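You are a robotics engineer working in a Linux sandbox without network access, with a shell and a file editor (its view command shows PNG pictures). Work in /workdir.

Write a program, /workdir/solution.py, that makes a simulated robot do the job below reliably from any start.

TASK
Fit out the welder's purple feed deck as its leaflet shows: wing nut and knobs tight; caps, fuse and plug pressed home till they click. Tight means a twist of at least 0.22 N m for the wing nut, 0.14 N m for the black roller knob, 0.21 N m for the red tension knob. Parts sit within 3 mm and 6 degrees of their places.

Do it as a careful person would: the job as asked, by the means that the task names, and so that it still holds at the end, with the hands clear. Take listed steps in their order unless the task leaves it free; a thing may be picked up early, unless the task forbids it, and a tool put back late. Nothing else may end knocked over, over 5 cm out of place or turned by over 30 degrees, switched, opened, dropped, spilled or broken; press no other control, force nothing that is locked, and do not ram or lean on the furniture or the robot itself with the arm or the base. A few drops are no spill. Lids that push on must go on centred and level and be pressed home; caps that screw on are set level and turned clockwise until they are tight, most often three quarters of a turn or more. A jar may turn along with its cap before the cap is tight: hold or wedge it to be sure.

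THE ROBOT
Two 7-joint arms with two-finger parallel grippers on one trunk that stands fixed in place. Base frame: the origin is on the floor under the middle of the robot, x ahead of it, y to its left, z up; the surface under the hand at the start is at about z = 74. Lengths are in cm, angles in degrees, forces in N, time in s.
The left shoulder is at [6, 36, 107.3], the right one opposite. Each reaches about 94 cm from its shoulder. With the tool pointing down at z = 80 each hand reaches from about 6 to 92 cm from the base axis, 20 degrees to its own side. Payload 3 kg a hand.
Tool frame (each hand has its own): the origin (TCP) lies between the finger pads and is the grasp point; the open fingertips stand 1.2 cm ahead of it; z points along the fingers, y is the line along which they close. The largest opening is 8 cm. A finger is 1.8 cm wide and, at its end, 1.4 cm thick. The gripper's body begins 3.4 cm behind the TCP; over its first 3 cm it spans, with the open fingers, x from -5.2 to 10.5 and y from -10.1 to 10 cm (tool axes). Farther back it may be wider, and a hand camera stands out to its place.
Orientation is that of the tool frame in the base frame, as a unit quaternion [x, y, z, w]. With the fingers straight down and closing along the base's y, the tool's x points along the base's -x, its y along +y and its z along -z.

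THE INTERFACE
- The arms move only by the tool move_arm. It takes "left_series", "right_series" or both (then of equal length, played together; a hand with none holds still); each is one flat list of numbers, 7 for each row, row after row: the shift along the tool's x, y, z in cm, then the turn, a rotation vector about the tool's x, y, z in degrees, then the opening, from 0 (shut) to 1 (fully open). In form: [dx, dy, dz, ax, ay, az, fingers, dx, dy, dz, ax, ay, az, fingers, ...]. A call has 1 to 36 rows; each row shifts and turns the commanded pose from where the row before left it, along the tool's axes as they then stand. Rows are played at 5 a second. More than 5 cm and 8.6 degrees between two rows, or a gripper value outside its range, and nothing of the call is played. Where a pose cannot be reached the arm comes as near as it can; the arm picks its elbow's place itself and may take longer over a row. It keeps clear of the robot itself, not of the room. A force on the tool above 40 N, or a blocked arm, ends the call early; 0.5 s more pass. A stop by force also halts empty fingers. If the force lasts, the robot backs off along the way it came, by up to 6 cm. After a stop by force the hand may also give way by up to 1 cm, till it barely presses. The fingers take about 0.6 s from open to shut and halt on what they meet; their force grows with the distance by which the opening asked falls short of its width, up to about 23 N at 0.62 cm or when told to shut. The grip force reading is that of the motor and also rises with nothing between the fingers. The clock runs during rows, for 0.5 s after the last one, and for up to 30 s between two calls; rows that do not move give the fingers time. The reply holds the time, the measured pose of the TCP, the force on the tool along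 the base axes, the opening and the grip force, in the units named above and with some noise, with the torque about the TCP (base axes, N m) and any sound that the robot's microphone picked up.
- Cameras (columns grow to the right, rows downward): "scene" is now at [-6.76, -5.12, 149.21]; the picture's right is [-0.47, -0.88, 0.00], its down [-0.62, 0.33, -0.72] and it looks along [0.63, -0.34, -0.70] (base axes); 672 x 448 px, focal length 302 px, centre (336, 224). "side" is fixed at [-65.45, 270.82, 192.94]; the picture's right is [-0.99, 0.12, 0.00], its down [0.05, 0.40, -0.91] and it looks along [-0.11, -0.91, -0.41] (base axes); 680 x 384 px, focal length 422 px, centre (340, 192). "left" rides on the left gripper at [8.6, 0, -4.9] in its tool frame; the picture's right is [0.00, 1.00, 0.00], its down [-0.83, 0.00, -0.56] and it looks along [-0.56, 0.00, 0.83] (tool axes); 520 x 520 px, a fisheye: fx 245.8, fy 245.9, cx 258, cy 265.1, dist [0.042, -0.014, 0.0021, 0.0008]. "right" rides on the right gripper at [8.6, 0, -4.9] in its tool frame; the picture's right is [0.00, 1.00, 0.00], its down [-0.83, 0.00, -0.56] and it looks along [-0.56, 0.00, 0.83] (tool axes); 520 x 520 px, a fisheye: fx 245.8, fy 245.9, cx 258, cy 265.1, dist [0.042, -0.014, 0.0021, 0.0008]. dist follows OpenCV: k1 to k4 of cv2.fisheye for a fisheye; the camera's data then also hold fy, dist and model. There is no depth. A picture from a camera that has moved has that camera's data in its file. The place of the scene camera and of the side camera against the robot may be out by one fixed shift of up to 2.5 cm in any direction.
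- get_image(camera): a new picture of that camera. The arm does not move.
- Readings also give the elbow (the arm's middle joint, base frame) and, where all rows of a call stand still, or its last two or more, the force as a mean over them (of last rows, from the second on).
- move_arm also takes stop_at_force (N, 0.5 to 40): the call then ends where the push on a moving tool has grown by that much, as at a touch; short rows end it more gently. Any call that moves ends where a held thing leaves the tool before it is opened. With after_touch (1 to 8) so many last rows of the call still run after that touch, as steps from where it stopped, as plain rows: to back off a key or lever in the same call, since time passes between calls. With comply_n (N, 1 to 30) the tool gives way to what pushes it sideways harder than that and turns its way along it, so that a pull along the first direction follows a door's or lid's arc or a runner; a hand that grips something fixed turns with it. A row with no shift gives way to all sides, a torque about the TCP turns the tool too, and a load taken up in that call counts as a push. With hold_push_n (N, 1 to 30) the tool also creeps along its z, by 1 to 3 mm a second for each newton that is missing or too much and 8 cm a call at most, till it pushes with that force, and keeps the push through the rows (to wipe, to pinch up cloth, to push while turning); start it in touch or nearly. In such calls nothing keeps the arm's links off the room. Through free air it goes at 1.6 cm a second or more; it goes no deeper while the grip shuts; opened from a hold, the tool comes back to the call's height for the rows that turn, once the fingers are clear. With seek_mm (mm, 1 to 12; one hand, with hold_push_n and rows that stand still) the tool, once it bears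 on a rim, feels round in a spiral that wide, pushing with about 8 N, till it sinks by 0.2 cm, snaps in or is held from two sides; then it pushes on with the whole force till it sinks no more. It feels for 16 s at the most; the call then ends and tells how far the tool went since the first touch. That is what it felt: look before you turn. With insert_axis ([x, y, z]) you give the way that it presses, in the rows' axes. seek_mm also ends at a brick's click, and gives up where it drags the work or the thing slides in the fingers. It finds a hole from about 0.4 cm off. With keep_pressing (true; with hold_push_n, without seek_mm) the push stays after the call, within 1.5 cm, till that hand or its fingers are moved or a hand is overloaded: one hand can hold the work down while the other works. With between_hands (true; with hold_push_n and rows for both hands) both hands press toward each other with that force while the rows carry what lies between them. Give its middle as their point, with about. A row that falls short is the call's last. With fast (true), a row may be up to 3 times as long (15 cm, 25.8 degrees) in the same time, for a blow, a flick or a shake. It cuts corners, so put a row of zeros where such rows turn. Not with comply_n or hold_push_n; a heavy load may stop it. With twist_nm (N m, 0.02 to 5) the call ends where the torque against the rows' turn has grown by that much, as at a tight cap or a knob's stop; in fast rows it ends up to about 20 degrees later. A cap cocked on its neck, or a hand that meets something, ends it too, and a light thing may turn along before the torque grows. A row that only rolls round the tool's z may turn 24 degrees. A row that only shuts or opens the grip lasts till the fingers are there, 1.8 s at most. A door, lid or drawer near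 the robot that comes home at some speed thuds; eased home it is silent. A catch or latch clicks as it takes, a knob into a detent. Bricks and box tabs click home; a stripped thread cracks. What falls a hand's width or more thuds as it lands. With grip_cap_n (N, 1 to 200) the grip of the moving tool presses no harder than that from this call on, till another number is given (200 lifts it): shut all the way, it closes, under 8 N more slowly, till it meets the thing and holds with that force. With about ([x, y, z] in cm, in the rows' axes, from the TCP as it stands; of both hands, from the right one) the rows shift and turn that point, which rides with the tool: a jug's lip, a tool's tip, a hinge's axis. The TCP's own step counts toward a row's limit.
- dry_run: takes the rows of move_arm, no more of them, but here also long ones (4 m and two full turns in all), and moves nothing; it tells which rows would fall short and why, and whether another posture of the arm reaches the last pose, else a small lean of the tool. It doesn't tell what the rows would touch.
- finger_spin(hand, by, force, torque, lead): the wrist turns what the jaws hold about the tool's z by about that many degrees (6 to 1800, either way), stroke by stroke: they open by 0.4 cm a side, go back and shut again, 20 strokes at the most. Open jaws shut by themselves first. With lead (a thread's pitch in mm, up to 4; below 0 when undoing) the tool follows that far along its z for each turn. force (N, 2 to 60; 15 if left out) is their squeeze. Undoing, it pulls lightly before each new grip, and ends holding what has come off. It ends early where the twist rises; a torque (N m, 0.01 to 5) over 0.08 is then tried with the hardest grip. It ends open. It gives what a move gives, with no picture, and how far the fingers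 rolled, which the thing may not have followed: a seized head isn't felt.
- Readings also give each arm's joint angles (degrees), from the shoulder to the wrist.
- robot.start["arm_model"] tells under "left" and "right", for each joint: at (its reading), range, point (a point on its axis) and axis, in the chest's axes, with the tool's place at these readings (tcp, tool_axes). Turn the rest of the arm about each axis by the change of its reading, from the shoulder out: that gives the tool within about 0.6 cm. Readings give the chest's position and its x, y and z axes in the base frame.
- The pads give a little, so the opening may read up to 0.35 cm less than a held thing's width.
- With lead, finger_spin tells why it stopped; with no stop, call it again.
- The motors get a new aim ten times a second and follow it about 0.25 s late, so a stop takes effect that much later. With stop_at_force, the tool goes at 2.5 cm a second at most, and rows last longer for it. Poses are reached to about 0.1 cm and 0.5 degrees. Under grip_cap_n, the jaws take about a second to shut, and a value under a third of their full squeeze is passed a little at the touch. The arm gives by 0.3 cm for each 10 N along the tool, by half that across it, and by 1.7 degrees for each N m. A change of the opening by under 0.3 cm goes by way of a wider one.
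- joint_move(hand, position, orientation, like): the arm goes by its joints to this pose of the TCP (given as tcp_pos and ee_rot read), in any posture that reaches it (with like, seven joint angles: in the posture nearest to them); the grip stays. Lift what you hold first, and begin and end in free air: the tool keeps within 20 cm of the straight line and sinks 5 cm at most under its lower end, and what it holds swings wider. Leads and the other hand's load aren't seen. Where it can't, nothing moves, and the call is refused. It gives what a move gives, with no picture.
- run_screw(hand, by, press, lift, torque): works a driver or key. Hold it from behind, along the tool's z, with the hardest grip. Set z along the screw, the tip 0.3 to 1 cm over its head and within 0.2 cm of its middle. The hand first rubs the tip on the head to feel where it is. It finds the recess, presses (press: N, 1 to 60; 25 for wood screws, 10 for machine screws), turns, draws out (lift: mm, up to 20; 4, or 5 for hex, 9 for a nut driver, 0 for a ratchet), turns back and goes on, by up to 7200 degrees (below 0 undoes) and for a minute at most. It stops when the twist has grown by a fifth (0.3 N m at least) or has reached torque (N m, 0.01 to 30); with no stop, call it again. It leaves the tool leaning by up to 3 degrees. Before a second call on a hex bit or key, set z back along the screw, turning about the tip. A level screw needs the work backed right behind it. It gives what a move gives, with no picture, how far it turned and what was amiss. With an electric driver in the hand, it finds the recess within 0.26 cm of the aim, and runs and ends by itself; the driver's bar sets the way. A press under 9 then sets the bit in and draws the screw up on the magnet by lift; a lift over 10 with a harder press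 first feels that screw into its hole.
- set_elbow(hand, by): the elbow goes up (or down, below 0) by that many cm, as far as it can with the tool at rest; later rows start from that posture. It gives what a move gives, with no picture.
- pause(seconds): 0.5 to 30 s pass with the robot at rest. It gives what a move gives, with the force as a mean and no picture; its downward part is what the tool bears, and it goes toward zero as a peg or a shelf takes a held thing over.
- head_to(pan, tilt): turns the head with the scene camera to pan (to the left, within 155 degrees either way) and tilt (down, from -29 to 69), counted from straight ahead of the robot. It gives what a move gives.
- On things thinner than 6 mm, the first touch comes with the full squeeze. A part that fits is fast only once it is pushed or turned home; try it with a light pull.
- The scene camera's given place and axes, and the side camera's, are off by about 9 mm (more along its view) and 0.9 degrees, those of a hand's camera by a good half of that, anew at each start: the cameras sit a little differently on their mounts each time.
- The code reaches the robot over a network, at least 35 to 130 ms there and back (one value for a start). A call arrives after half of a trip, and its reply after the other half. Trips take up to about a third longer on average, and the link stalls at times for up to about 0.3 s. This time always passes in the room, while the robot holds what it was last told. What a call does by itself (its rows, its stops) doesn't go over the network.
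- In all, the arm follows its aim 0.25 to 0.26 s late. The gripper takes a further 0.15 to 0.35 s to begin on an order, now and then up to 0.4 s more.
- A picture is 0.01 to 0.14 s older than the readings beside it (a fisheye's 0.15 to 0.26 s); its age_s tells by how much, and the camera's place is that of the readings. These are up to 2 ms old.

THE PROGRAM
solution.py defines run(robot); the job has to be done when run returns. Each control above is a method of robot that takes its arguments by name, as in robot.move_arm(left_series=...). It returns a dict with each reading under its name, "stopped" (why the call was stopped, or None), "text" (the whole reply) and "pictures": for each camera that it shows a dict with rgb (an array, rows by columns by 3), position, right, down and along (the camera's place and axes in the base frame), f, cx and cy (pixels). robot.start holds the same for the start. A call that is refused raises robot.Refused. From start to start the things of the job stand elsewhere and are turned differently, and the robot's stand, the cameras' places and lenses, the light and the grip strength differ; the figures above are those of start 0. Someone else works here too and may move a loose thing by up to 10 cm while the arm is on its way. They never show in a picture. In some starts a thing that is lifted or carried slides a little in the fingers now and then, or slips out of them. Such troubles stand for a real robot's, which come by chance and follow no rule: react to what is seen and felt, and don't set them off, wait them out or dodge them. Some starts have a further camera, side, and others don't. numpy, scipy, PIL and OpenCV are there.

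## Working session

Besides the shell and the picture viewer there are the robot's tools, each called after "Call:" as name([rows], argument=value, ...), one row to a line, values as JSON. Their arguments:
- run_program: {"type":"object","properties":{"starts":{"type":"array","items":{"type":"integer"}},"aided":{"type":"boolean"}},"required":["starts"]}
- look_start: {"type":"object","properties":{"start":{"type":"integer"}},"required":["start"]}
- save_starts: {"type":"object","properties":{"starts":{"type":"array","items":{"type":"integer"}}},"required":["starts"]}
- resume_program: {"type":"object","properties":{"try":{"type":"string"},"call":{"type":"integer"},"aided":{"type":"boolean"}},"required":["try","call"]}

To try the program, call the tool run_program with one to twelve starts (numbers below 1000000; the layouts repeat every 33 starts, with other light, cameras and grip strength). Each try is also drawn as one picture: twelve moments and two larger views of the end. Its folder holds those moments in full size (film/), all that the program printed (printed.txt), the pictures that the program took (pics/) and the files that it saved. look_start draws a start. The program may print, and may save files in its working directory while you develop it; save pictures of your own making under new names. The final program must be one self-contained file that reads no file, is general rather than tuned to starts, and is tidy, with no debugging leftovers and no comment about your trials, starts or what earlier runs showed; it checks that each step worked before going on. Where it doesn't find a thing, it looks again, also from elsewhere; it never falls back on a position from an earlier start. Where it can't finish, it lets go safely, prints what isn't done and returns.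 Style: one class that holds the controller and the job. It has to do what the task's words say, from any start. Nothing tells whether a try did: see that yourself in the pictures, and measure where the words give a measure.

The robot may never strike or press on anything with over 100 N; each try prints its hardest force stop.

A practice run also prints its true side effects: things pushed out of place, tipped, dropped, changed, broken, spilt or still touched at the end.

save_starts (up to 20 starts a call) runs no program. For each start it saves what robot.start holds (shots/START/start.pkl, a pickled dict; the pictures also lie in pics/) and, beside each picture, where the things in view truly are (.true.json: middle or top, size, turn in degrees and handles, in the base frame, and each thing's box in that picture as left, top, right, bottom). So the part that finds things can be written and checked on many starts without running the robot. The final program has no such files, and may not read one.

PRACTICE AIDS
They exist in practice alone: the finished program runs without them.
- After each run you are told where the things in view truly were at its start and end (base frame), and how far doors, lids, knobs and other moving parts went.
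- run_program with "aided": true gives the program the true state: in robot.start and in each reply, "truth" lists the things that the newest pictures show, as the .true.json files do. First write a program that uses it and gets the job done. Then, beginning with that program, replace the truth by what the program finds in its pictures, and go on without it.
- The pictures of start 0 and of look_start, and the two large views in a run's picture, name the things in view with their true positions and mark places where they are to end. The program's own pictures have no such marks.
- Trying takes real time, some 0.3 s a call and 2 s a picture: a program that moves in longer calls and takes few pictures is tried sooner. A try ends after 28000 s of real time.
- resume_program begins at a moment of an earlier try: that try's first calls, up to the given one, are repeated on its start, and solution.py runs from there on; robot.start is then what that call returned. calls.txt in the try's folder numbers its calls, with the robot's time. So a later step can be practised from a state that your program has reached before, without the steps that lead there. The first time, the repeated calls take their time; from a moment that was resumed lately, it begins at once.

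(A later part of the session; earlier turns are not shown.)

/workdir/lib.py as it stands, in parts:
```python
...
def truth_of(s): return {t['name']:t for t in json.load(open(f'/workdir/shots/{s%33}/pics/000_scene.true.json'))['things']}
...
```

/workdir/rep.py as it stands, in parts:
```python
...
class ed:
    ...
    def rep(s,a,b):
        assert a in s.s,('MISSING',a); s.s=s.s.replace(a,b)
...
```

```bash
cd /workdir && cat src/60_handling.py src/65_fitting.py src/70_mounting.py src/80_job.py
```

```text
    # ---- Choosing how to hold a part ----

    def load(self, hand):
        """Points, in the tool's frame, of what the hand holds."""
        if self.held[hand] is None:
            return None
        points = carry(self.held[hand]["seat"], PARTS[self.held[hand]["name"]]["corners"])
        return np.c_[points, np.full(len(points), 0.05)]

    def in_reach(self, hand, pose):
        return next(self.postures(hand, pose), None) is not None

    def grasp_options(self, name, ranges):
        """Ways to take the part where it stands, the plainest first. With a skew or roll the fingers turn it as they shut."""
        spec, pose = PARTS[name], self.things[name]["pose"]
        step, leans, asides, skews, rolls = ranges
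        floor, options = self.things[name]["low"][2] + 0.08, {}
        for (rank, hold), spin in itertools.product(enumerate(spec["grips"]), np.arange(0, 360, spec["period"] or step)):
            frame = pose @ turn(z=spin) @ hold["frame"]
            if abs(frame[2, 1]) > 0.2 or name == "spool" and frame[2, 0] < 0.85:
                continue
            middle, deep = frame[:3, 3], frame[2, 3] - 0.7
            for tips, flip, lean, aside, skew, roll in itertools.product(
                    {deep, max(deep, floor)}, (-90, 90), leans, asides, skews if hold["length"] else (0,), rolls):
                yaw, (slant, askew, aslope) = yaw_of(frame @ turn(z=90)) + flip, np.radians(np.abs([lean, skew, roll]))
                height = tips + FINGERTIP * np.cos(slant) + 0.9 * np.sin(slant) - middle[2]
                within = tool_pose((aside, 0, height), 0, lean)
                tool = shift(*middle) @ turn(z=yaw + skew) @ turn(x=roll) @ within
                span = hold["width"] * np.cos(askew) + hold["length"] * np.sin(askew) + 2.0 * np.sin(aslope)
                options.setdefault((*np.round(tool[:3].ravel(), 2), rank), {
                    "name": name, "tool": shift(z=(span / 2 + 1.0) * np.sin(aslope) * (deep < floor + 1)) @ tool,
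                    "seat": inverse(shift(*middle) @ turn(z=yaw) @ within) @ pose, "width": hold["width"], "span": span,
                    "lean": lean, "turns": bool(skew or roll), "plain": not (lean or aside or skew or roll or rank),
                    "cost": abs(lean) + 3 * (lean > 0) + 14 * abs(aside) + 2 * abs(skew) + 3 * abs(roll) + abs(wrap(yaw)) / 30
                    + 25 * rank * (spec["period"] != 90) + 15 * (tips > deep + 0.2) + 40 * (1 - frame[2, 0]) * (name == "spool")})
        return sorted(options.values(), key=lambda option: option["cost"])

    def can_take(self, hand, grasp):
        """Whether the hand gets round the part and away with it; notes the opening that it needs."""
        tool, part_itself = grasp["tool"], (grasp["name"],)
        if self.held[hand] or np.linalg.norm(tool[:3, 3] - 20 * tool[:3, 2] - self.chain[hand]["points"][0]) > REACH:
            return False
        if any(gap(tool, other)[0] < 0.6 and gap(tool, other)[1] < 14 for other in self.spurned):
            return False
        way = [shift(z=height) @ tool for height in (0, 1, 2.5, HOVER)]
        for spare, need in ((1.2, 0.4), (0.6, 0.15)):
            grasp["opening"], grasp["tight"] = grasp["span"] + spare, need < 0.4
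            if all(self.hand_slack(shift(z=need) @ pose, grasp["opening"], part_itself) >= need and
                   self.hand_slack(pose, grasp["opening"]) >= 0 for pose in way):
                return self.hand_slack(tool, grasp["span"] + 0.3, part_itself if grasp["turns"] else ()) >= 0 \
                    and self.in_reach(hand, tool) and self.in_reach(hand, way[-1])
        return False

    def seatings(self, hand, grasp):
        """Yields ways to bring the held part to its place, the lowest and roomiest first: its pose when seated,
        the tool's, and how far above that the fingers have to let go."""
        spec, screwed = PARTS[grasp["name"]], PARTS[grasp["name"]]["fixing"] == "screw"
        level = grasp["name"] == "spool"
        opening, backs = (FULL_OPENING, (0, WITHDRAWAL / 2, WITHDRAWAL)) if level else (grasp["width"] + 0.5, (0,))
        found = []
        for yaw, over in itertools.product(range(0, 360, 15 if screwed else spec["period"] or 15),
                                           (np.eye(4), shift(z=spec["height"]) @ turn(y=180))[:1 + spec["two_sided"]]):
            target = self.on_deck() @ spec["seat"] @ turn(z=yaw) @ over
            tool = target @ inverse(grasp["seat"])
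            if tool[2, 2] > (0.1 if level else -0.99 if screwed else -0.4):
                continue
            short, room = spec["travel"] + 0.4, 0.0
            for lower in np.r_[np.arange(spec["travel"] + 0.2, 0.05, -0.25), 0.0]:
                slack = min(self.hand_slack(shift(z=lower) @ tool @ shift(z=-back), opening, (grasp["name"],)) for back in backs)
                if slack < 0.06 + 0.2 * level:
                    break
                short, room = lower, slack
            if short <= (0 if screwed else spec["travel"] - 0.5):
                found.append({"target": target, "tool": tool, "short": short, "cost": 4 * short - 3 * min(room, 0.6)
                              + abs(wrap(split_turn(tool)[1] - 10 - screwed * STROKE / 2)) / 60})
        for seating in sorted(found, key=lambda seating: seating["cost"]):
            if self.in_reach(hand, shift(z=seating["short"]) @ seating["tool"]):
                yield seating

    def righting(self, grasp):
        """The tool's pose over the origin that sets the held part down as upright as the table allows,
        and the tilt that is left."""
        spec, points = PARTS[grasp["name"]], hand_points(grasp["width"] + 0.7)
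        best = None, 180.0
        for lean in sorted(grasp["lean"] + np.arange(-120, 121, 2.5), key=abs):
            tool = tool_pose((0, 0, 0), 0, lean)
            pose = tool @ grasp["seat"]
            if abs(lean) < 65 and off_upright(spec, pose) < best[1] - 1:
                tool = shift(*-pose[:2, 3], -carry(pose, spec["corners"])[:, 2].min()) @ tool
                if (carry(tool, points[:, :3])[:, 2] > points[:, 3] - 0.01).all():
                    best = tool, off_upright(spec, pose)
        return best

    def direct_grasp(self, name):
        """The best grasp from which the part goes straight onto the deck; None if there is none."""
        best = None
        for hand, grasp in itertools.product(HANDS, self.grasp_options(name, GRASP_RANGES[0])):
            cost = grasp["cost"] + 40 * (hand == "left") * (name != "spool")
            if best and cost > best["cost"] or PARTS[name]["fixing"] == "screw" and not grasp["plain"]:
                continue
            seating = next(self.seatings(hand, grasp), None) if self.can_take(hand, grasp) else None
            if seating is not None:
                cost += 8 * grasp["tight"] + 10 * min(seating["short"], 1.0) + seating["short"]
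                if best is None or cost < best["cost"]:
                    best = dict(grasp, hand=hand, cost=cost)
        return best

    def any_grasp(self, name):
        """A grasp that gets the part away from where it is, and rights it as far as may be; or None."""
        for ranges in GRASP_RANGES:
            options = self.grasp_options(name, ranges)
            if off_upright(PARTS[name], self.things[name]["pose"]) > 10:
                options.sort(key=lambda grasp: grasp["cost"] + 3 * self.righting(grasp)[1])
            for grasp, hand in itertools.product(options, HANDS):
                if self.can_take(hand, grasp):
                    return dict(grasp, hand=hand)
        return None

    # ---- Taking and setting down ----

    def held_pose(self, hand):
        return self.pose(hand) @ self.held[hand]["seat"]

    def refit(self, name, views, spread=0.4):
        """Corrects the place of a resting part by pictures of it. Returns the share of its edges that match."""
        spec, pose = PARTS[name], self.things[name]["pose"]
        middle = carry(pose, spec["middle"])
        turns = 8 * bool(spec["period"] or 10 < tilt_of(pose) < 170)
        pose, share = fit_edges(spec["solids"], pose, views, [spread, spread, 0, 0, 0, turns], (8, 5, 3, 2, 1.5),
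                                self.covers(middle, but=(name,)), axes=shift(*middle))
        self.note("refit", name, (inverse(self.on_deck()) @ pose)[:3, 3], "moved", gap(pose, self.things[name]["pose"])[0], "yaw", yaw_of(pose), "share", share, "miss", self.true_miss(name, pose))  #dev
        self.add_thing(name, spec["solids"], pose)
        return share

    def take(self, grasp):
        """Picks a part up, after a close look at it."""
        hand, name = grasp["hand"], grasp["name"]
        expected = self.things[name]["pose"]
        self.note("TAKE", name, hand, "lean", grasp["lean"], "yaw", split_turn(grasp["tool"])[1], "opening", grasp["opening"], "turns", grasp["turns"])  #dev
        self.set_fingers(hand, grasp["opening"])
        if not self.go(hand, shift(z=HOVER) @ grasp["tool"], [grasp["tool"]]):
            self.spurned.append(grasp["tool"])
            raise Trouble(f"the {hand} hand finds no way to the {name}")
        if self.refit(name, [self.look(hand)]) < 0.45:
            self.lose(name)
            raise Trouble(f"the {name} is not where it was")
        tool = self.things[name]["pose"] @ inverse(expected) @ grasp["tool"]
        if self.hand_slack(tool, grasp["opening"]) < -0.1:
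            raise Trouble(f"the {name} has to be taken in another way")
        self.settle(hand, shift(z=HOVER) @ tool, within=0.08)
        self.move_by(hand, -HOVER * UP, step=0.25, stop_at_force=4)
        if self.pose(hand)[2, 3] > tool[2, 3] + 0.35:
            self.tell(hand, "blocked")  #dev
            self.spurned.append(grasp["tool"])
            self.lose(name)
            raise Trouble(f"the fingers met something on their way round the {name}")
        self.settle(hand, shift(z=(self.pose(hand) - tool)[2, 3] + 0.05 if self.state["stopped"] else 0) @ tool, within=0.06)
        missed = (inverse(self.pose(hand)) @ tool)[:3, 3] * [1, 0, 1]
        self.set_fingers(hand, 0.0)
        self.tell(hand, "shut", missed)  #dev
        self.lose(name)
        if self.width(hand) < 0.3 or abs(self.width(hand) + 0.1 - grasp["width"]) > (1.5 if grasp["turns"] else 0.3):
            self.set_fingers(hand, grasp["opening"])
            raise Trouble(f"the fingers did not close on the {name}")
        seat = shift(*missed) @ grasp["seat"]
        self.held[hand] = held = dict(grasp, seat=seat, seen=seat, width=self.width(hand) + 0.1)
        held["seen"] = self.seen_in_hand(hand, self.look(hand), [0.3 if grasp["turns"] else 0.05, 0.05, 0.05, 0, 0, 0])
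        if gap(held["seen"], seat)[0] > 0.12:
            held["seat"] = held["seen"]
        self.move_by(hand, LIFT * UP)

    def seen_in_hand(self, hand, view, spread):
        """The held part's pose in the tool's frame that fits the picture. The spread counts along level axes,
        y being the line of the fingers; for a hand that lies on its side, along its own."""
        held, axes = self.held[hand], view["tool"]
        if abs(axes[2, 1]) < 0.7:
            axes = shift(*axes[:3, 3]) @ turn(z=np.degrees(np.arctan2(-axes[0, 1], axes[1, 1])))
        pose, share = fit_edges(PARTS[held["name"]]["solids"], view["tool"] @ held["seen"], [view], spread,
                                (10, 6, 4, 3, 2, 1.5), axes=axes)
        seen = inverse(view["tool"]) @ pose
        self.note("hold", held["name"], "moved", seen[:3, 3] - held["seen"][:3, 3], rotation_vector(seen @ inverse(held["seen"])), "share", share, "true-held", self.true_miss(held["name"], view["tool"] @ held["seat"]))  #dev
        return seen if share > 0.35 else held["seen"]

    def check_hold(self, hand, view):
        """Notes how the part has slid in the fingers since it was last seen there."""
        held = self.held[hand]
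        if held["name"] == "spool":
            held["seat"] = held["seen"] = self.seen_in_hand(hand, view, [0.3, 0.1, 0.3, 1, 0, 1])
            return
        seen = self.seen_in_hand(hand, view, [0.01, 0.01, 0.4, 0.2, 0.7, 0])
        slid, turned = gap(seen, held["seen"])
        if slid > 0.07 or turned > 2 or held["name"] == "pressure arm":
            held["seat"], held["seen"] = seen @ inverse(held["seen"]) @ held["seat"], seen

    def let_go(self, hand, pose):
        """Opens the fingers, notes the part as resting at the pose, and takes the hand away from it."""
        name, level = self.held[hand]["name"], abs(self.aim[hand][2, 2]) < 0.3
        self.held[hand] = None
        self.add_thing(name, PARTS[name]["solids"], pose)
        self.set_fingers(hand, FULL_OPENING if level else self.width(hand) + 0.6)
        if level:
            for pose in way_poses(self.aim[hand], self.aim[hand] @ shift(z=-WITHDRAWAL), step=0.3):
                self.play(hand, [pose], rest=2)
        self.move_by(hand, (HOVER + 2 * level) * UP, step=0.7)

    def lose(self, name):
        self.last_seen[name] = carry(self.things.pop(name)["pose"], PARTS[name]["middle"])

    def set_down(self, hand):
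        """Puts the held part on a roomy spot in front of the deck, as upright as it will go."""
        held = self.held[hand]
        name, (tool, tilt) = held["name"], self.righting(held)
        self.note("SET DOWN", name, "tilt", tilt)  #dev
        here = self.pose(hand)[:3, 3]

        def cost(spot):
            near = [clearance(thing["solids"], thing["pose"], spot[None] + UP)[0]
                    for other, thing in self.things.items() if other != "table"]
            return 0.05 * np.linalg.norm(spot - here) - min(*near, 9.0 + PARTS[name]["radius"])

        spots = [self.on_deck(x, y)[:3, 3] for x in range(-28, -12, 3) for y in range(-18, 25, 3)]
        for spot, yaw in itertools.product(sorted(spots, key=cost)[:30], (0, 45, -45, 90, -90, 135, -135, 180)):
            goal = shift(*spot) @ turn(z=yaw) @ tool
            if self.hand_slack(goal, held["width"] + 1, ("table",), self.load(hand)) > 0.8 \
                    and self.go(hand, shift(z=HOVER) @ goal, [goal]):
                break
        else:
            raise Trouble(f"there is no spot to set the {name} down")
        self.check_hold(hand, self.look(hand))
        above = carry(self.held_pose(hand), PARTS[name]["corners"])[:, 2].min() - TABLE
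        self.move_by(hand, (0.6 - above) * UP, step=0.5)
        self.feel(hand, -1.2 * UP, force=3)
        self.let_go(hand, self.held_pose(hand))
        self.lose(name)

    # ---- Putting a part on the deck ----

    def track_deck(self, hand, view):
        """Follows the deck, which stands loose, if the picture has it elsewhere. Returns its displacement."""
        deck, held = self.on_deck(), self.held[hand]
        covers = self.covers(deck[:3, 3], but=("deck",), reach=18)
        if held is not None:
            covers.append((PARTS[held["name"]]["solids"], view["tool"] @ held["seen"]))
        pose, share = fit_edges(DECK, deck, [view], [0.3, 0.3, 0, 0, 0, 1], (8, 5, 3, 2, 1.5), covers)
        self.note("deck seen off", (pose - deck)[:2, 3], yaw_of(pose) - yaw_of(deck), share)  #dev
        if share < 0.5 or gap(pose, deck)[0] + 0.15 * gap(pose, deck)[1] < 0.1:
            return np.eye(4)
        moved = pose @ inverse(deck)
        for name in ("deck", *self.mounted):
            self.add_thing(name, self.things[name]["solids"], moved @ self.things[name]["pose"])
        return moved

    def insert(self, hand):
        """Brings the held part onto its post or into its socket. Returns the pose that it has when it is home."""
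        held = self.held[hand]
        name, spec = held["name"], PARTS[held["name"]]
        screwed, entry = spec["fixing"] == "screw", spec["travel"] + 0.35

        def tool_at(height):
            return shift(z=height) @ seating["target"] @ inverse(held["seat"])

        def height():
            return self.pose(hand)[2, 3] - tool_at(0)[2, 3]

        def on_rim():
            bottom = seating["short"] - 0.1 if seating["short"] else -0.5
            touched = self.feel(hand, (bottom - height()) * UP, force=4 if screwed else 7)
            self.tell(hand, "down", touched, "height", height(), "of", spec["travel"])  #dev
            return touched and height() > spec["travel"] + (0.3 if screwed else -0.25)

        for seating in itertools.islice(self.seatings(hand, held), 8):
            stroke = [tool_at(0) @ turn(z=angle) for angle in range(0, STROKE + 1, 15) if screwed]
            if self.go(hand, tool_at(spec["travel"] + 1.5 + 1.5 * (name == "spool")), [tool_at(seating["short"]), *stroke]):
                break
        else:
            raise Trouble(f"the {hand} hand finds no way to the place of the {name}")
        self.note("seating", seating["short"], split_turn(seating["tool"])[1])  #dev
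        view = self.look(hand)
        self.check_hold(hand, view)
        seating["target"] = self.track_deck(hand, view) @ seating["target"]
        self.slide(hand, tool_at(entry), step=0.5)
        for x, y in ((0, 0), *circle(0.13)[::4], *circle(0.26)[1::2]):
            self.settle(hand, shift(x, y) @ tool_at(entry), within=0.03)
            self.tell(hand, "over", (inverse(seating["target"]) @ self.held_pose(hand))[:3, 3])  #dev
            if not on_rim():
                return seating["target"]
            if seating["short"] <= 1 and not screwed and not (x or y):
                self.play(hand, [], rest=5, hold_push_n=2, seek_mm=2.5, insert_axis=(-self.aim[hand][2, :3]).tolist())
                self.tell(hand, "SEEK", "height", height(), (inverse(seating["target"]) @ self.held_pose(hand))[:3, 3])  #dev
                if height() < spec["travel"] - 0.25:
                    self.move_by(hand, max(0.0, seating["short"] - height()) * UP)
                    return seating["target"]
            self.move_by(hand, (entry - height()) * UP)
        raise Trouble(f"the {name} does not go onto its place")

    def roll(self, hand, angle, step=15.0, rest=0, **options):
        """Turns the hand about its fingers, clockwise seen from above."""
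        count = int(abs(angle) / step - 1e-3) + 1
        return self.play(hand, [self.aim[hand] @ turn(z=angle * (row + 1) / count) for row in range(count)], rest, **options)

    def catch_thread(self, hand):
        """Gives the held nut or knob its first half turn, and tries with a light pull whether the thread has it."""
        start = self.pose(hand)
        for x, y in ((0, 0), *circle(0.1)[::6], (0, 0)):
            self.roll(hand, STROKE, step=12, hold_push_n=4)
            self.tell(hand, "first stroke")  #dev
            low = self.pose(hand)[2, 3]
            self.move_by(hand, 0.55 * UP, step=0.15, rest=2)
            self.tell(hand, "pull")  #dev
            if self.pose(hand)[2, 3] < low + 0.17:
                self.move_by(hand, -0.4 * UP)
                return
            self.roll(hand, -STROKE, step=20)
            self.settle(hand, shift(x, y, 0.35) @ start, within=0.03)
            self.feel(hand, -0.9 * UP, force=4)
        self.move_by(hand, UP)
        raise Trouble(f"the thread does not take the {self.held[hand]['name']}")

    def screw(self, hand, target):
        """Runs the held nut or knob down its thread by half turns, tightens it and lets go."""
        held = self.held[hand]
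        name, spec = held["name"], PARTS[held["name"]]
        yaw, opening = split_turn(self.pose(hand))[1], max(held["width"] + 0.7, spec["clear"])
        seated = tool_pose((*target[:2, 3], (target @ inverse(held["seat"]))[2, 3]), yaw)

        def turned():
            return wrap(yaw - split_turn(self.aim[hand])[1] - STROKE / 2) + STROKE / 2

        self.catch_thread(hand)
        self.held[hand] = None
        self.add_thing(name, spec["solids"], target)
        twist, firm, tight = 0.0, [], False
        for stroke in range(1, 20):
            self.set_fingers(hand, opening)
            self.aim[hand] = self.pose(hand)
            self.roll(hand, -turned(), step=23)
            self.settle(hand, shift(z=max(0.0, spec["travel"] - stroke * spec["pitch"] * STROKE / 360)) @ seated, within=0.07)
            self.set_fingers(hand, 0.0)
            if self.width(hand) < 0.5 * held["width"]:
                self.lose(name)
                raise Trouble(f"the {name} has come off its thread")
            for _ in range(STROKE // 4):
                if tight or turned() > STROKE - 2:
                    break
                if twist > 0.07 or self.roll(hand, STROKE - turned(), twist_nm=0.12):
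                    self.roll(hand, 4, rest=2)
                    twist = self.state[hand + "_ft_torque"][2]
                    self.tell(hand, "  twist", turned())  #dev
                    self.spy(hand, name)  #dev
                    if firm or twist > 1.25 * spec["torque"]:
                        firm.append(twist)
                    tight = twist > 1.7 * spec["torque"] or len(firm) > 12 and sorted(firm)[-3] > 1.25 * spec["torque"]
            self.tell(hand, "stroke", stroke)  #dev
            if tight:
                break
        self.set_fingers(hand, opening)
        self.move_by(hand, HOVER * UP, step=0.7)
        if not tight:
            raise Failure(f"the {name} does not get tight")

    def press(self, hand, name):
        """Presses a part that sits on its place home with the shut fingertips."""
        spec = PARTS[name]
        top = carry(self.things[name]["pose"], [0, 0, spec["height"] + FINGERTIP])
        above = spec["travel"] + 0.3
        tools = [tool_pose(top, split_turn(self.aim[hand])[1] + yaw) for yaw in (0, 90, -90, 45, -45, 135, -135, 180)]
        self.set_fingers(hand, 0.0)
        if not any(self.hand_slack(tool, 0, (name,)) > 0.15 and self.go(hand, shift(z=above + 1) @ tool, [tool]) for tool in tools):
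            raise Trouble(f"the {hand} hand finds no way to press the {name}")
        self.settle(hand, shift(*top + above * UP - self.aim[hand][:3, 3]) @ self.aim[hand], within=0.1)
        for force in (20, 30):
            self.feel(hand, (top[2] - self.pose(hand)[2, 3] - 0.04 * force - 0.3) * UP, force)
            proud = self.pose(hand)[2, 3] - top[2]
            self.tell(hand, "press", proud, self.heard)  #dev
            if self.heard and proud < 0.25:
                break
        self.move_by(hand, HOVER * UP)
        if abs(proud) > (0.25 if self.heard else 0.1):
            raise Trouble(f"the {name} does not click home")

    # ---- The job ----

    def fetch(self, name):
        """Gets the part into a hand from which it can go onto the deck. Returns that hand."""
        for _ in range(5):
            if name not in self.things:
                self.search(name)
            grasp = self.direct_grasp(name)
            if grasp is not None:
                self.take(grasp)
                return grasp["hand"]
            grasp = self.any_grasp(name)
            if grasp is None:
                raise Trouble(f"no hand gets round the {name}")
            self.take(grasp)
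            self.set_down(grasp["hand"])
        raise Trouble(f"the {name} cannot be brought upright")

    def fit(self, name):
        spec = PARTS[name]
        hand = self.fetch(name)
        self.heard.clear()
        target = self.insert(hand)
        if spec["fixing"] == "screw":
            self.screw(hand, target)
        else:
            self.let_go(hand, target)
        if spec["fixing"] == "click":
            self.press(hand, name)
        self.inspect(hand, name)
        self.mounted.append(name)

    def free_hands(self):
        """After a trouble: takes the hands up and away from things, and empties them."""
        for hand in HANDS:
            for _ in range(3):
                if self.room(hand, self.aim[hand]) < 1.5:
                    self.move_by(hand, 2 * UP, stop_at_force=10)
            if self.held[hand] is not None:
                self.set_down(hand)

    def run(self):
        for name in PARTS:
            if name in self.mounted:  #dev
                continue  #dev
            for attempt in range(8):
                try:
                    if attempt:
                        self.free_hands()
                    self.fit(name)
                    self.checkpoint(name)  #dev
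                    break
                except Trouble as trouble:
                    self.note("TROUBLE", trouble)  #dev
                    print(trouble)
            else:
                return
        for hand in HANDS:
            self.park(hand)
```

```bash
cd /workdir && cat exp/aid.py exp/dev.py exp/m1.py exp/r6.py lib.py t31.py off.py rep.py lg.sh; ls runs | tail -50; df -h . | tail -1
```

```text
    def inspect(self, hand, name):
        self.look(hand); self.note("DONE", name, self.true_miss(name, self.things[name]["pose"]))

    def spy(self, hand, name):
        if name != 'wing nut':
            t = self.state[hand + "_ft_torque"][2]; self.robot.get_image(camera=hand); self.note("   yaw", name, self.true(name)[1], t)

    def search(self, name):
        self.checkpoint("lost " + name + str(self.robot.count))
        hand = "right"; views = []
        self.set_fingers(hand, 8)
        point = np.r_[self.last_seen[name][:2], TABLE + 1]
        for k in range(3):
            v = self.look_at(hand, point, 22, steep=75, unlike=views)
            if v: views.append(v)
        t = self.robot.truth[{v: k for k, v in NAMES.items()}[name]]
        self.note("SEARCH", name, "last", self.last_seen[name] - self.on_deck()[:3, 3], "is", np.array(t["centre"]) - self.on_deck()[:3, 3], t["tilt"], t["yaw"])
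        if name == "spool" or not (t["tilt"] < 5 or PARTS[name]["two_sided"] and t["tilt"] > 175):
            for k in range(3):
                v = self.look_at(hand, np.array(t["centre"], float), 16, steep=70, unlike=views[3:])
                if v: views.append(v)
            raise StopIteration
        self.add_thing(name, PARTS[name]["solids"], true_pose(t))

    def note(self, *words, view=None, hand=None):
        import pickle
        if not hasattr(self, "logfile"):
            self.logfile = open("log.txt", "w"); self.shots = []
            np.set_printoptions(precision=2, suppress=True, linewidth=200)
        if view is not None:
            held = self.held[hand] and dict(self.held[hand])
            self.shots.append(dict(hand=hand, tool=view["tool"], nominal=shift(*-self.offset[hand])@view["nominal"], opening=self.width(hand), time=self.state["time"], held=held,
                                   things={n: t["pose"] for n, t in self.things.items()}, truth=getattr(self.robot, "truth", None) and dict(self.robot.truth)))
            words = ("picture", len(self.shots) - 1, hand, view["tool"][:3, 3], "yaw", split_turn(view["tool"])[1], "tip", np.linalg.norm(split_turn(view["tool"])[0]))
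            pickle.dump(dict(shots=self.shots, mount=self.mount, offset=self.offset, balance=self.balance, things={n: t["pose"] for n, t in self.things.items()}), open("log.pkl", "wb"))
        self.logfile.write(f"[{getattr(self.robot, 'count', 0)}] {self.state['time']:.1f} " + " ".join(f"{w:.2f}" if isinstance(w, (float, np.floating)) else str(w) for w in words) + "\n"); self.logfile.flush()

    def checkpoint(self, tag):
        import pickle
        keep = {k: v for k, v in self.__dict__.items() if k not in ("robot", "state", "logfile", "shots")}
        pickle.dump((self.robot.count, keep, self.state, self.robot.truth), open(f"ck_{tag}.pkl".replace(" ", "_"), "wb"))
        self.note("CHECKPOINT", tag)

    @classmethod
    def resumed(cls, robot, path):
        import pickle
        self = cls.__new__(cls)
        self.robot = Spy(robot)
        self.robot.count, keep, self.state, self.robot.truth = pickle.load(open(path, "rb"))
        self.last_seen = {}; self.mounted = []; self.spurned = []; self.heard = []
        self.__dict__.update(keep)
        for t in self.things.values():
            for p in t["solids"]: p["middle"] = p["corners"].mean(0); p["size"] = np.linalg.norm(p["corners"] - p["middle"], axis=1).max() + .2
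        return self

    def tell(self, hand, *words):
        s = self.state
        self.note(*words, "| at", (inverse(self.on_deck()) @ self.pose(hand))[:3, 3], "yaw", split_turn(self.pose(hand))[1], "F", self.force(hand), "T", np.array(s[hand + "_ft_torque"]), "w", float(self.width(hand)),
                  float(s[hand + "_finger_force"]), s.get("stopped"), s.get("sound", ""))

    def true(self, name):
        t = self.robot.truth.get({v: k for k, v in NAMES.items()}[name])
        return t and (carry(inverse(self.on_deck()), [*t["centre"][:2], t["foot_top_z"][0]]), t["yaw"], t["tilt"])

    def true_miss(self, name, pose):
        t = self.robot.truth.get({v: k for k, v in NAMES.items()}[name])
        return t and (np.array(t["centre"]) - carry(pose, PARTS[name]["middle"]), t["tilt"])


NAMES={'brake washer':'brake washer','blue wire spool':'spool','spool washer':'spool washer','spool collar':'collar','drive roller':'drive roller','inlet guide':'inlet guide','outlet guide':'outlet guide','pressure arm':'pressure arm','idler bearing':'idler bearing','wing nut':'wing nut','black roller knob':'black knob','yellow bearing cap':'yellow cap','green pivot cap':'green cap','red tension knob':'red knob','orange fuse':'fuse','polarity plug':'plug'}


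def true_pose(t):
    n=NAMES[t['name']]; p=shift(*t['centre'][:2],t['foot_top_z'][0])@turn(z=t['yaw'])
    if n=='spool' and t['tilt']>45: p=shift(*t['centre'])@turn(y=-90)@shift(z=-2.2)
    if n=='pressure arm': p=p@shift(y=.55)
    return p


class Spy:
    def __init__(self, robot):
        self.inner, self.count, self.truth, self.Refused, self.start = robot, 0, {}, robot.Refused, robot.start
        self.keep(robot.start); self.file = open("replies.txt", "w")

    def keep(self, reply):
        for t in reply.get("truth") or []:
            self.truth[t["name"]] = t

    def __getattr__(self, name):
        def call(**arguments):
            self.count += 1
            reply = getattr(self.inner, name)(**arguments)
            self.keep(reply)
            extra = [l for l in reply["text"].split("\n") if not l.startswith(("left_", "right_", "chest", "head", "time"))]
            self.file.write(f"[{self.count}] {name} { {k: (len(v) // 7 if 'series' in k else v) for k, v in arguments.items() if k not in ('like', 'orientation', 'position')} } {' '.join(extra)[:400] if name != 'get_image' else ''}\n"); self.file.flush()
            return reply
        return call


def seed(j):
    deck=j.on_deck()
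    j.things.pop('unseen',None)
    j.add_thing('cradle',CRADLE,deck@shift(-3.3,25.9))
    j.add_thing('jig',[solid(rectangle(14,60,-3.5,67.5),0,6,drawn=''),solid(rectangle(20,60,12,66.3),0,2.2,drawn='')],deck)
    j.add_thing('holder',HOLDER,deck@shift(-7.45,-31))
    for t in j.robot.truth.values():
        if t['name'] in NAMES: j.add_thing(NAMES[t['name']],PARTS[NAMES[t['name']]]['solids'],true_pose(t))

def run(robot):
    j=FeedDeckFitter(Spy(robot)); j.survey(); seed(j); j.checkpoint('surveyed')
    try: j.run()
    except (StopIteration,Failure) as e: print('stop',e)
"""offline: all module-level code of the solution plus helpers"""
import json,glob,pickle,time,sys,os
for f in sorted(glob.glob('/workdir/src/[1-4]*.py')):
    if '49_' not in f: exec(compile(open(f).read(),f,'exec'))
np.set_printoptions(precision=3,suppress=True,linewidth=200)
CAM=np.eye(4); CAM[:3,3]=8.6,0,-4.9
def loadv(path,x=np.zeros(6),opening=8.,tool=None):
    global CAM
    c=json.load(open(path.replace('.png','.json'))); c['rgb']=cv2.imread(path)[:,:,::-1].copy()
    v=make_view(c,np.eye(4),opening,x)
    v=make_view(c,v['nominal']@inverse(CAM) if tool is None else tool,opening,x); v['path']=path
    return v
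def start_of(s): return pickle.load(open(f'/workdir/shots/{s}/start.pkl','rb'))
def _cam():
    st=start_of(1); p=shift(*st['right_tcp_pos']); p[:3,:3]=Rotation.from_quat(st['right_ee_rot']).as_matrix()
    return inverse(p)@make_view(st['pictures']['right'],p,8,np.zeros(6))['nominal']
CAM=_cam()
def truth_of(s): return {t['name']:t for t in json.load(open(f'/workdir/shots/{s%33}/pics/000_scene.true.json'))['things']}
def overlay(v,items,centre,half,S,col=(0,255,255),rot=True,covers=(),r=12):
    c=project(v['lens'],v['camera'],np.array(centre,float)); n=int(2*half*S)
    M=np.array([[S,0,n/2-S*c[0]],[0,S,n/2-S*c[1]]]); 
    if rot: M=np.array([[-S,0,n/2+S*c[0]],[0,-S,n/2+S*c[1]]])
    im=cv2.warpAffine(v['rgb'],M,(n,n),flags=cv2.INTER_CUBIC)
    for sol,pose in items:
        e=visible_edges(sol,pose,v['camera'][:3,3]); P=carry(pose,e[:,:3])
        if len(P)==0: continue
        P=P[in_sight(v,P,covers)]
        uv=project(v['lens'],v['camera'],P)@M[:,:2].T+M[:,2]
        for p in uv: cv2.circle(im,(int(p[0]*16),int(p[1]*16)),r,col,-1,cv2.LINE_AA,4)
    return im
def save(p,im): 
    im=np.clip(im,0,255).astype(np.uint8); cv2.imwrite(p,im[:,:,::-1] if im.ndim==3 else im)
def tile(ims,cols):
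    ims=list(ims)
    while len(ims)%cols: ims.append(ims[0]*0)
    return np.vstack([np.hstack(ims[i:i+cols]) for i in range(0,len(ims),cols)])
def label(im,t):
    im=np.ascontiguousarray(im); cv2.putText(im,str(t),(4,14),0,.45,(255,255,0),1,cv2.LINE_AA); return im
def run_log(run):
    """views of a dev run, with the final calibration"""
    d=glob.glob(f'/workdir/runs/{run}')[0]; L=pickle.load(open(d+'/log.pkl','rb')); V=[]
    files={h:sorted(glob.glob(f'{d}/pics/*_{h}.png')) for h in HANDS}; pos={f:np.array(json.load(open(f[:-3]+'json'))['position']) for h in HANDS for f in files[h]}
    for s in L['shots']:
        f=next(f for f in files[s['hand']] if np.linalg.norm(pos[f]-s['nominal'][:3,3])<.02); files[s['hand']]=files[s['hand']][files[s['hand']].index(f)+1:]
        v=loadv(f,L['mount'][s['hand']],s['opening'],s['tool']); v['camera']=shift(*L.get('offset',{}).get(s['hand'],np.zeros(3)))@v['camera']; v.update(things=s.get('things'),truth=s.get('truth'),hand=s['hand'],balance=L['balance'][s['hand']],time=s['time'],held=s['held'],opening=s['opening']); V.append(v)
    return V,L
from lib import *
import warnings; warnings.simplefilter('ignore')
ims=[]
for run in sys.argv[1:]:
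    V,L=run_log(run); V=[v for v in V if v['held'] is None and 'spool' not in v['things']]; T=time.time()
    deck=V[-1]['things']['deck']; leaf=[(LEAFLET,p) for n,p in L['things'].items() if 'leaflet' in n]
    ch=make_chart(deck@shift(2,5),80,94,[(DECK[k],deck) for k in (0,2,3)])
    O=np.array([oddness(v,ch,[(DECK,deck)]+leaf) for v in V]); print(len(V),time.time()-T)
    S=np.sort(O,0); n=(~np.isnan(O)).sum(0)
    ims+=[np.dstack([np.nan_to_num(S[0]),np.nan_to_num(np.nanmean(O,0)**2),(n<2)*.5])[::-1,::-1]*255]
save('v/a.png',cv2.resize(tile(ims,3),None,fx=1.3,fy=1.3))
import sys,pickle,time,numpy as np
sys.path.insert(0,'/workdir')
import solution as S
from solution import *
np.set_printoptions(precision=2,suppress=True,linewidth=200)
def load(path):
    j=S.FeedDeckFitter.__new__(S.FeedDeckFitter)
    n,keep,j.state,truth=pickle.load(open(path,'rb')); j.__dict__.update(keep); j.note=lambda *a,**k:None; j.truth=truth
    for t in j.things.values():
        for p in t["solids"]: p["middle"] = p["corners"].mean(0); p["size"] = np.linalg.norm(p["corners"] - p["middle"], axis=1).max() + .2
    return j
import glob
def prep(run,upto):
    j=load(glob.glob(f'/workdir/runs/{run}/ck_surveyed.pkl')[0])
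    for h in HANDS:
        q=next(j.postures(h,tool_pose(PARKING[h][0]))); j.resting[h]=np.vstack([arm_points(j.chain[h],q),placed(tool_pose(PARKING[h][0]),HAND_BALLS)])
    j.add_thing('jig',[solid(rectangle(14,60,-3.5,67.5),0,6,drawn=''),solid(rectangle(20,60,12,66.3),0,2.2,drawn='')],j.on_deck())
    w=j.things['wall']; j.add_thing('wall',w['solids'],w['pose']@shift(.1))
    for n,spec in PARTS.items():
        if n==upto: break
        j.add_thing(n,spec['solids'],j.on_deck()@spec['seat'])
    return j
def why(j,name,k=4):
    R=[]
    for g in j.grasp_options(name,GRASP_RANGES[1])+j.grasp_options(name,GRASP_RANGES[2]):
        tool=g['tool']; op=g['span']+.6
        way=[shift(z=h)@tool for h in (0,1,2.5,HOVER)]
        s=min(j.hand_slack(shift(z=.15)@p,op,(name,)) for p in way)
        R.append((s,g,way,op))
    R.sort(key=lambda r:-r[0]); c=0; nr=0
    print(name,(j.things[name]['pose'][:2,3]-j.on_deck()[:2,3]),round(yaw_of(j.things[name]['pose'])),'deck',j.on_deck()[:2,3],len(R),'free',sum(r[0]>=.15 for r in R))
    for s,g,way,op in R:
        reach=[h for h in HANDS if j.in_reach(h,g['tool']) and j.in_reach(h,way[3])]
        if not reach:
            nr+=1
            if nr>2: continue
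        per={t:min(j.hand_slack(shift(z=.15)@p,op,[o for o in j.things if o!=t]) for p in way) for t in j.things}
        print('  %.2f'%s,'lean',g['lean'],'yaw',round(split_turn(g['tool'])[1]),'turns',g['turns'],reach,{t:round(v,2) for t,v in per.items() if v<.3}); c+=bool(reach)
        if c>=k: break
"""edit helper: with ed('src/x.py') as f: f.rep(a,b); f.between(a,b,new)"""
class ed:
    def __init__(s,p): s.p='/workdir/'+p
    def __enter__(s): s.s=open(s.p).read(); return s
    def rep(s,a,b):
        assert a in s.s,('MISSING',a); s.s=s.s.replace(a,b)
    def between(s,a,b,new):
        i=s.s.index(a); k=s.s.index(b,i+1) if b else len(s.s); s.s=s.s[:i]+new+s.s[k:]
    def __exit__(s,t,*a):
        if t is None: open(s.p,'w').write(s.s)
#!/bin/bash
# lg.sh run from to [exclude]
cd /workdir; awk -v a=$2 -v b=$3 '{n=substr($1,2)+0} n>=a && n<=b' runs/$1/log.txt | grep -vE "picture|CHECKPOINT${4:+|$4}" | sed 's/array//g; s/stopped in row \([0-9]*\) ([a-z]* hand): \(.\{24\}\).*/STOP\1 \2/; s/  */ /g; s/\[ /[/g; s/ \]/]/g; s/ None *$//' | cut -c1-${W:-170}
005_start1
006_start1
007_start1
008_start1
009_start0
009_start3
010_start2
010_start7
011_start2
011_start31
012_start5
013_start5
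014_start5
015_start5
016_start5
017_start13
017_start16
017_start5
018_start13
018_start18
018_start2
018_start29
019_start0
019_start1
019_start10
019_start11
019_start12
019_start3
019_start4
019_start5
019_start6
019_start7
019_start8
019_start9
020_start13
021_start13
022_start13
023_start13
024_start13
025_start13
026_start13
027_start14
027_start15
027_start16
027_start17
027_start19
027_start5
028_start0
028_start1
028_start2
/dev/vda        252G  1.9G   80G   3% /
```

```bash
cd /workdir && python3 - <<'E'
from rep import ed
with ed('lib.py') as f:
    f.rep("f=next(f for f in files[s['hand']] if np.linalg.norm(pos[f]-s['nominal'][:3,3])<.02); files","f=next((f for f in files[s['hand']] if np.linalg.norm(pos[f]-s['nominal'][:3,3])<.02),None)\n        if f is None: continue\n        files")
E
for r in runs/01[789]* runs/02[78]*; do echo $r $(ls $r/pics/*.png 2>/dev/null| wc -l) $(grep -c picture $r/log.txt); done; python3 t31.py 027_start5 027_start14 027_start15 027_start16 027_start17 027_start19
```

```text
runs/017_start13 0 25
runs/017_start16 0 15
runs/017_start5 0 21
runs/018_start13 0 21
runs/018_start18 0 21
runs/018_start2 0 21
runs/018_start29 0 21
runs/019_start0 0 21
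runs/019_start1 0 21
runs/019_start10 0 21
runs/019_start11 0 21
runs/019_start12 0 20
runs/019_start3 0 21
runs/019_start4 0 21
runs/019_start5 0 21
runs/019_start6 0 21
runs/019_start7 0 21
runs/019_start8 0 21
runs/019_start9 0 21
runs/027_start14 66 64
runs/027_start15 111 109
runs/027_start16 99 97
runs/027_start17 89 87
runs/027_start19 42 40
runs/027_start5 91 89
runs/028_start0 4
runs/028_start1 4
runs/028_start2 4
21 3.9634106159210205
21 4.923513412475586
21 4.388882875442505
21 3.9671132564544678
21 3.7652194499969482
21 3.7648098468780518grep: runs/028_start0/log.txt: No such file or directory
grep: runs/028_start1/log.txt: No such file or directory
grep: runs/028_start2/log.txt: No such file or directory
```

View /workdir/v/a.png

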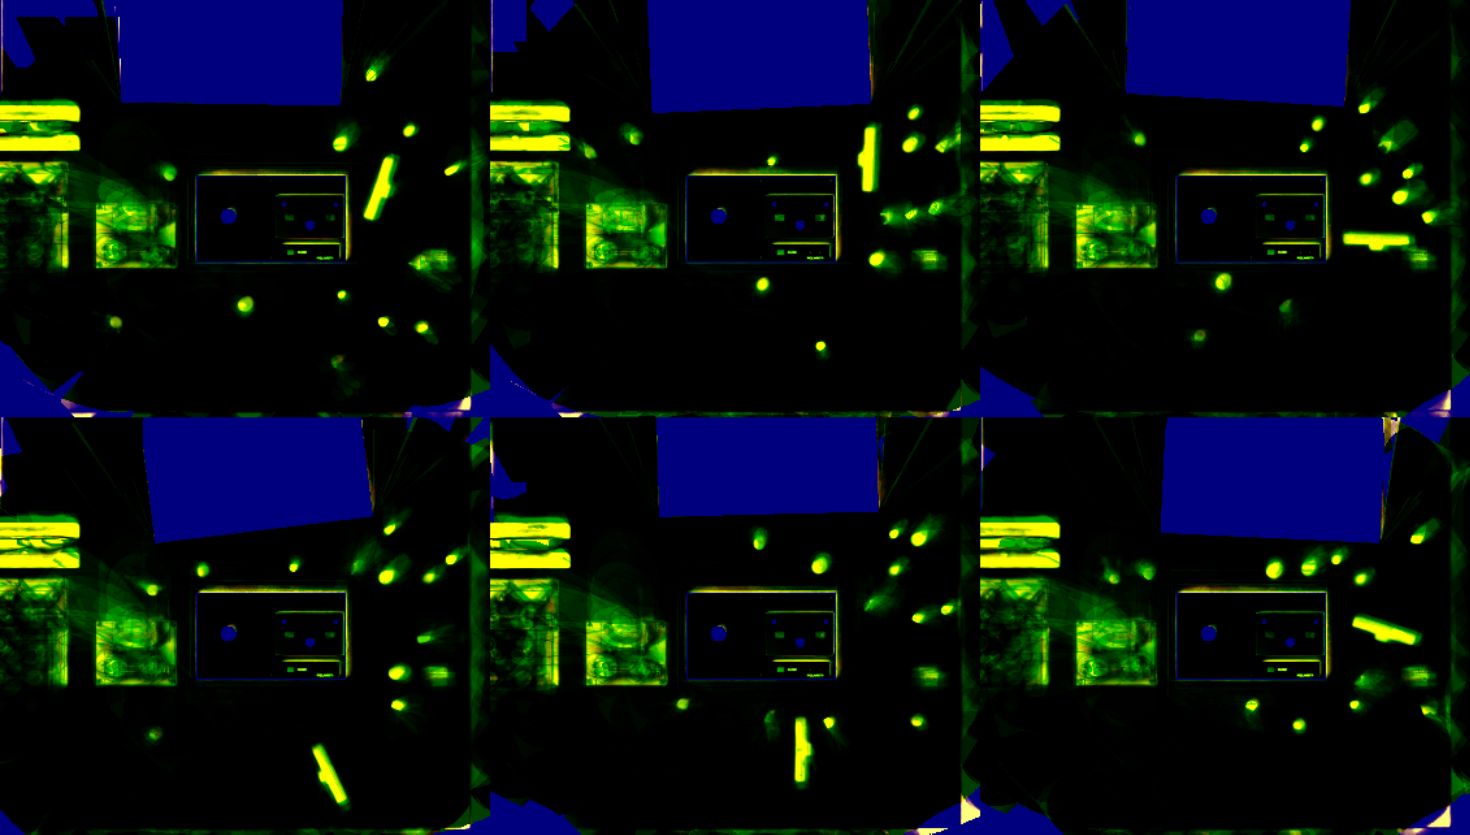

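```bash
cd /workdir && ls runs/019_start0 runs/027_start15; cat exp/m2.py exp/r7.py exp/r5.py; python3 -c "
from lib import *
t=truth_of(5)
for k,v in t.items(): print(k, {a:b for a,b in v.items() if a not in ('name','box')})
" | cut -c1-220
```

```text
runs/019_start0:
calls.txt
ck_surveyed.pkl
film.png
log.pkl
log.txt
printed.txt
replies.txt
solution.py

runs/027_start15:
calls.txt
ck_black_knob.pkl
ck_brake_washer.pkl
ck_collar.pkl
ck_drive_roller.pkl
ck_fuse.pkl
ck_green_cap.pkl
ck_idler_bearing.pkl
ck_inlet_guide.pkl
ck_lost_idler_bearing939.pkl
ck_lost_inlet_guide593.pkl
ck_lost_outlet_guide659.pkl
ck_lost_outlet_guide859.pkl
ck_outlet_guide.pkl
ck_plug.pkl
ck_pressure_arm.pkl
ck_red_knob.pkl
ck_spool.pkl
ck_spool_washer.pkl
ck_surveyed.pkl
ck_wing_nut.pkl
ck_yellow_cap.pkl
film
film.png
log.pkl
log.txt
pics
printed.txt
replies.txt
solution.py


BACK={v:k for k,v in NAMES.items()}
def reseed(j,name):
    t=j.robot.truth[BACK[name]]
    j.add_thing(name,PARTS[name]['solids'],shift(z=j.on_deck()[2,3]-74)@true_pose(t))
def pick(j,name):
    p=j.things[name]['pose'][:3,3]+[0,0,.5]
    v=j.look_at('right',p,13,(name,),steep=75)
    reseed(j,name)
    j.refit(name,[v])
    g=j.choose_grasp(name); g['views']=[v]; j.note('grasp',name,g['hand'],g['direct'],g['lean'],split_turn(g['tool'])[1],g['opening'])
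    j.take(g)
    g['seat']=j.held[g['hand']]['seat']
    return g
def lost(j,name,e):
    j.note('TROUBLE',e); j.held['right']=None; j.move_by('right',5*UP); j.set_fingers('right',8); j.look('right'); j.note('true',j.true(name)); reseed(j,name)
def fetch(j,name):
  for attempt in range(3):
   try:
    g=pick(j,name)
    s=next(j.seatings(g['hand'],g)); j.note('seating',s['short'],s['yaw'],split_turn(s['tool'])[1])
    j.insert(g['hand'],s)
    return g['hand'],s
   except Trouble as e: lost(j,name,e)

def run(robot):
    import pickle
    j=FeedDeckFitter(Spy(robot)); h='left'; rng=np.random.default_rng(int(abs(j.pose('left')[0,3])*100)); data=[]
    j.add_thing("table",[solid(rectangle(110,300),-5,12,drawn="")],shift(75,0,TABLE))
    j.park('right'); 
    play=j.play
    def logged(hand,poses,rest=0,**o):
        poses=list(poses)
        for i in range(0,len(poses),3):
            q=j.joints(hand); a=j.aim[hand]; r=play(hand,poses[i:i+3]); data.append(('rows',q,a,poses[i:i+3],j.joints(hand),j.pose(hand),j.state['time']))
            if r: return r
    j.play=logged
    call=j.call
    def lcall(hand,control,/,**a):
        q=j.joints(hand); r=call(hand,control,**a)
        if control=='joint_move': data.append(('jm',q,a['like'],None,j.joints(hand),j.pose(hand),j.state['time']))
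        return r
    j.call=lcall
    while j.state['time']<200:
        goal=tool_pose((rng.uniform(32,70),rng.uniform(5,52),rng.uniform(90,100)),rng.uniform(-180,180),rng.choice([0,0,20,-24,-45]))
        try: j.travel(h,goal)
        except Trouble as e: print(e)
    pickle.dump((j.chain[h],data),open('elbow.pkl','wb'))

def run(robot):
    j=FeedDeckFitter.resumed(robot,'/workdir/runs/024_start13/ck_spool_in.pkl'); h='left'
    j.tell(h,'held'); j.set_fingers(h,8); j.tell(h,'open'); j.look(h); j.note(j.true('spool'))
    for k in range(14):
        j.move_by(h,-.3*j.aim[h][:3,2],rest=2); j.note(k,(inverse(j.on_deck())@j.pose(h))[:3,3],j.force(h),j.state[h+'_ft_torque'])
        if k in (3,6,8,10,13) or np.linalg.norm(j.force(h))>14: j.look(h); j.note(j.true('spool'))
        if np.linalg.norm(j.force(h))>14: break
brake washer {'centre': [53.2, 8.5, 75.5], 'size': [4.0, 4.0, 0.4], 'yaw': -90.0, 'tilt': 0, 'foot_top_z': [75.3, 75.7]}
blue wire spool {'centre': [59.3, 4.5, 79.5], 'size': [9.8, 9.8, 4.4], 'yaw': -90.0, 'tilt': 90, 'foot_top_z': [74.6, 84.4]}
spool washer {'centre': [52.6, 0.6, 75.5], 'size': [3.6, 3.6, 0.4], 'yaw': -88.0, 'tilt': 0, 'foot_top_z': [75.3, 75.7]}
spool collar {'centre': [68.3, -1.7, 74.7], 'size': [2.4, 2.4, 1.4], 'yaw': -123.0, 'tilt': 0, 'foot_top_z': [74.0, 75.4]}
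drive roller {'centre': [43.4, -16.1, 74.6], 'size': [3.0, 3.0, 1.2], 'yaw': -126.0, 'tilt': 0, 'foot_top_z': [74.0, 75.2]}
inlet guide {'centre': [32.6, -33.5, 75.6], 'size': [3.4, 1.3, 3.3], 'yaw': -88.0, 'tilt': 0, 'foot_top_z': [74.0, 77.3]}
outlet guide {'centre': [68.9, -55.3, 75.6], 'size': [3.4, 1.3, 3.3], 'yaw': -64.0, 'tilt': 0, 'foot_top_z': [74.0, 77.3]}
pressure arm {'centre': [65.3, -42.2, 75.3], 'size': [12.2, 3.1, 2.7], 'yaw': -19.0, 'tilt': 0, 'foot_top_z': [74.0, 76.7]}
idler bearing {'centre': [76.5, -47.3, 74.4], 'size': [2.4, 2.4, 0.8], 'yaw': -135.0, 'tilt': 0, 'foot_top_z': [74.0, 74.8]}
wing nut {'centre': [39.9, 8.6, 75.2], 'size': [4.6, 2.2, 2.4], 'yaw': -148.0, 'tilt': 0, 'foot_top_z': [74.0, 76.4]}
black roller knob {'centre': [38.9, -49.5, 74.9], 'size': [2.6, 2.6, 1.8], 'yaw': 118.0, 'tilt': 0, 'foot_top_z': [74.0, 75.8]}
yellow bearing cap {'centre': [45.2, -34.5, 74.6], 'size': [1.4, 1.4, 1.3], 'yaw': -142.0, 'tilt': 0, 'foot_top_z': [74.0, 75.3]}
green pivot cap {'centre': [40.0, -42.6, 74.6], 'size': [1.7, 1.7, 1.3], 'yaw': 32.0, 'tilt': 0, 'foot_top_z': [74.0, 75.3]}
red tension knob {'centre': [73.9, -34.1, 75.3], 'size': [2.8, 2.8, 2.6], 'yaw': -177.0, 'tilt': 0, 'foot_top_z': [74.0, 76.6]}
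orange fuse {'centre': [87.0, -40.2, 75.3], 'size': [1.6, 1.2, 2.7], 'yaw': 99.0, 'tilt': 0, 'foot_top_z': [74.0, 76.7]}
polarity plug {'centre': [50.7, -48.2, 75.8], 'size': [3.2, 1.4, 3.6], 'yaw': 58.0, 'tilt': 0, 'foot_top_z': [74.0, 77.6]}
```

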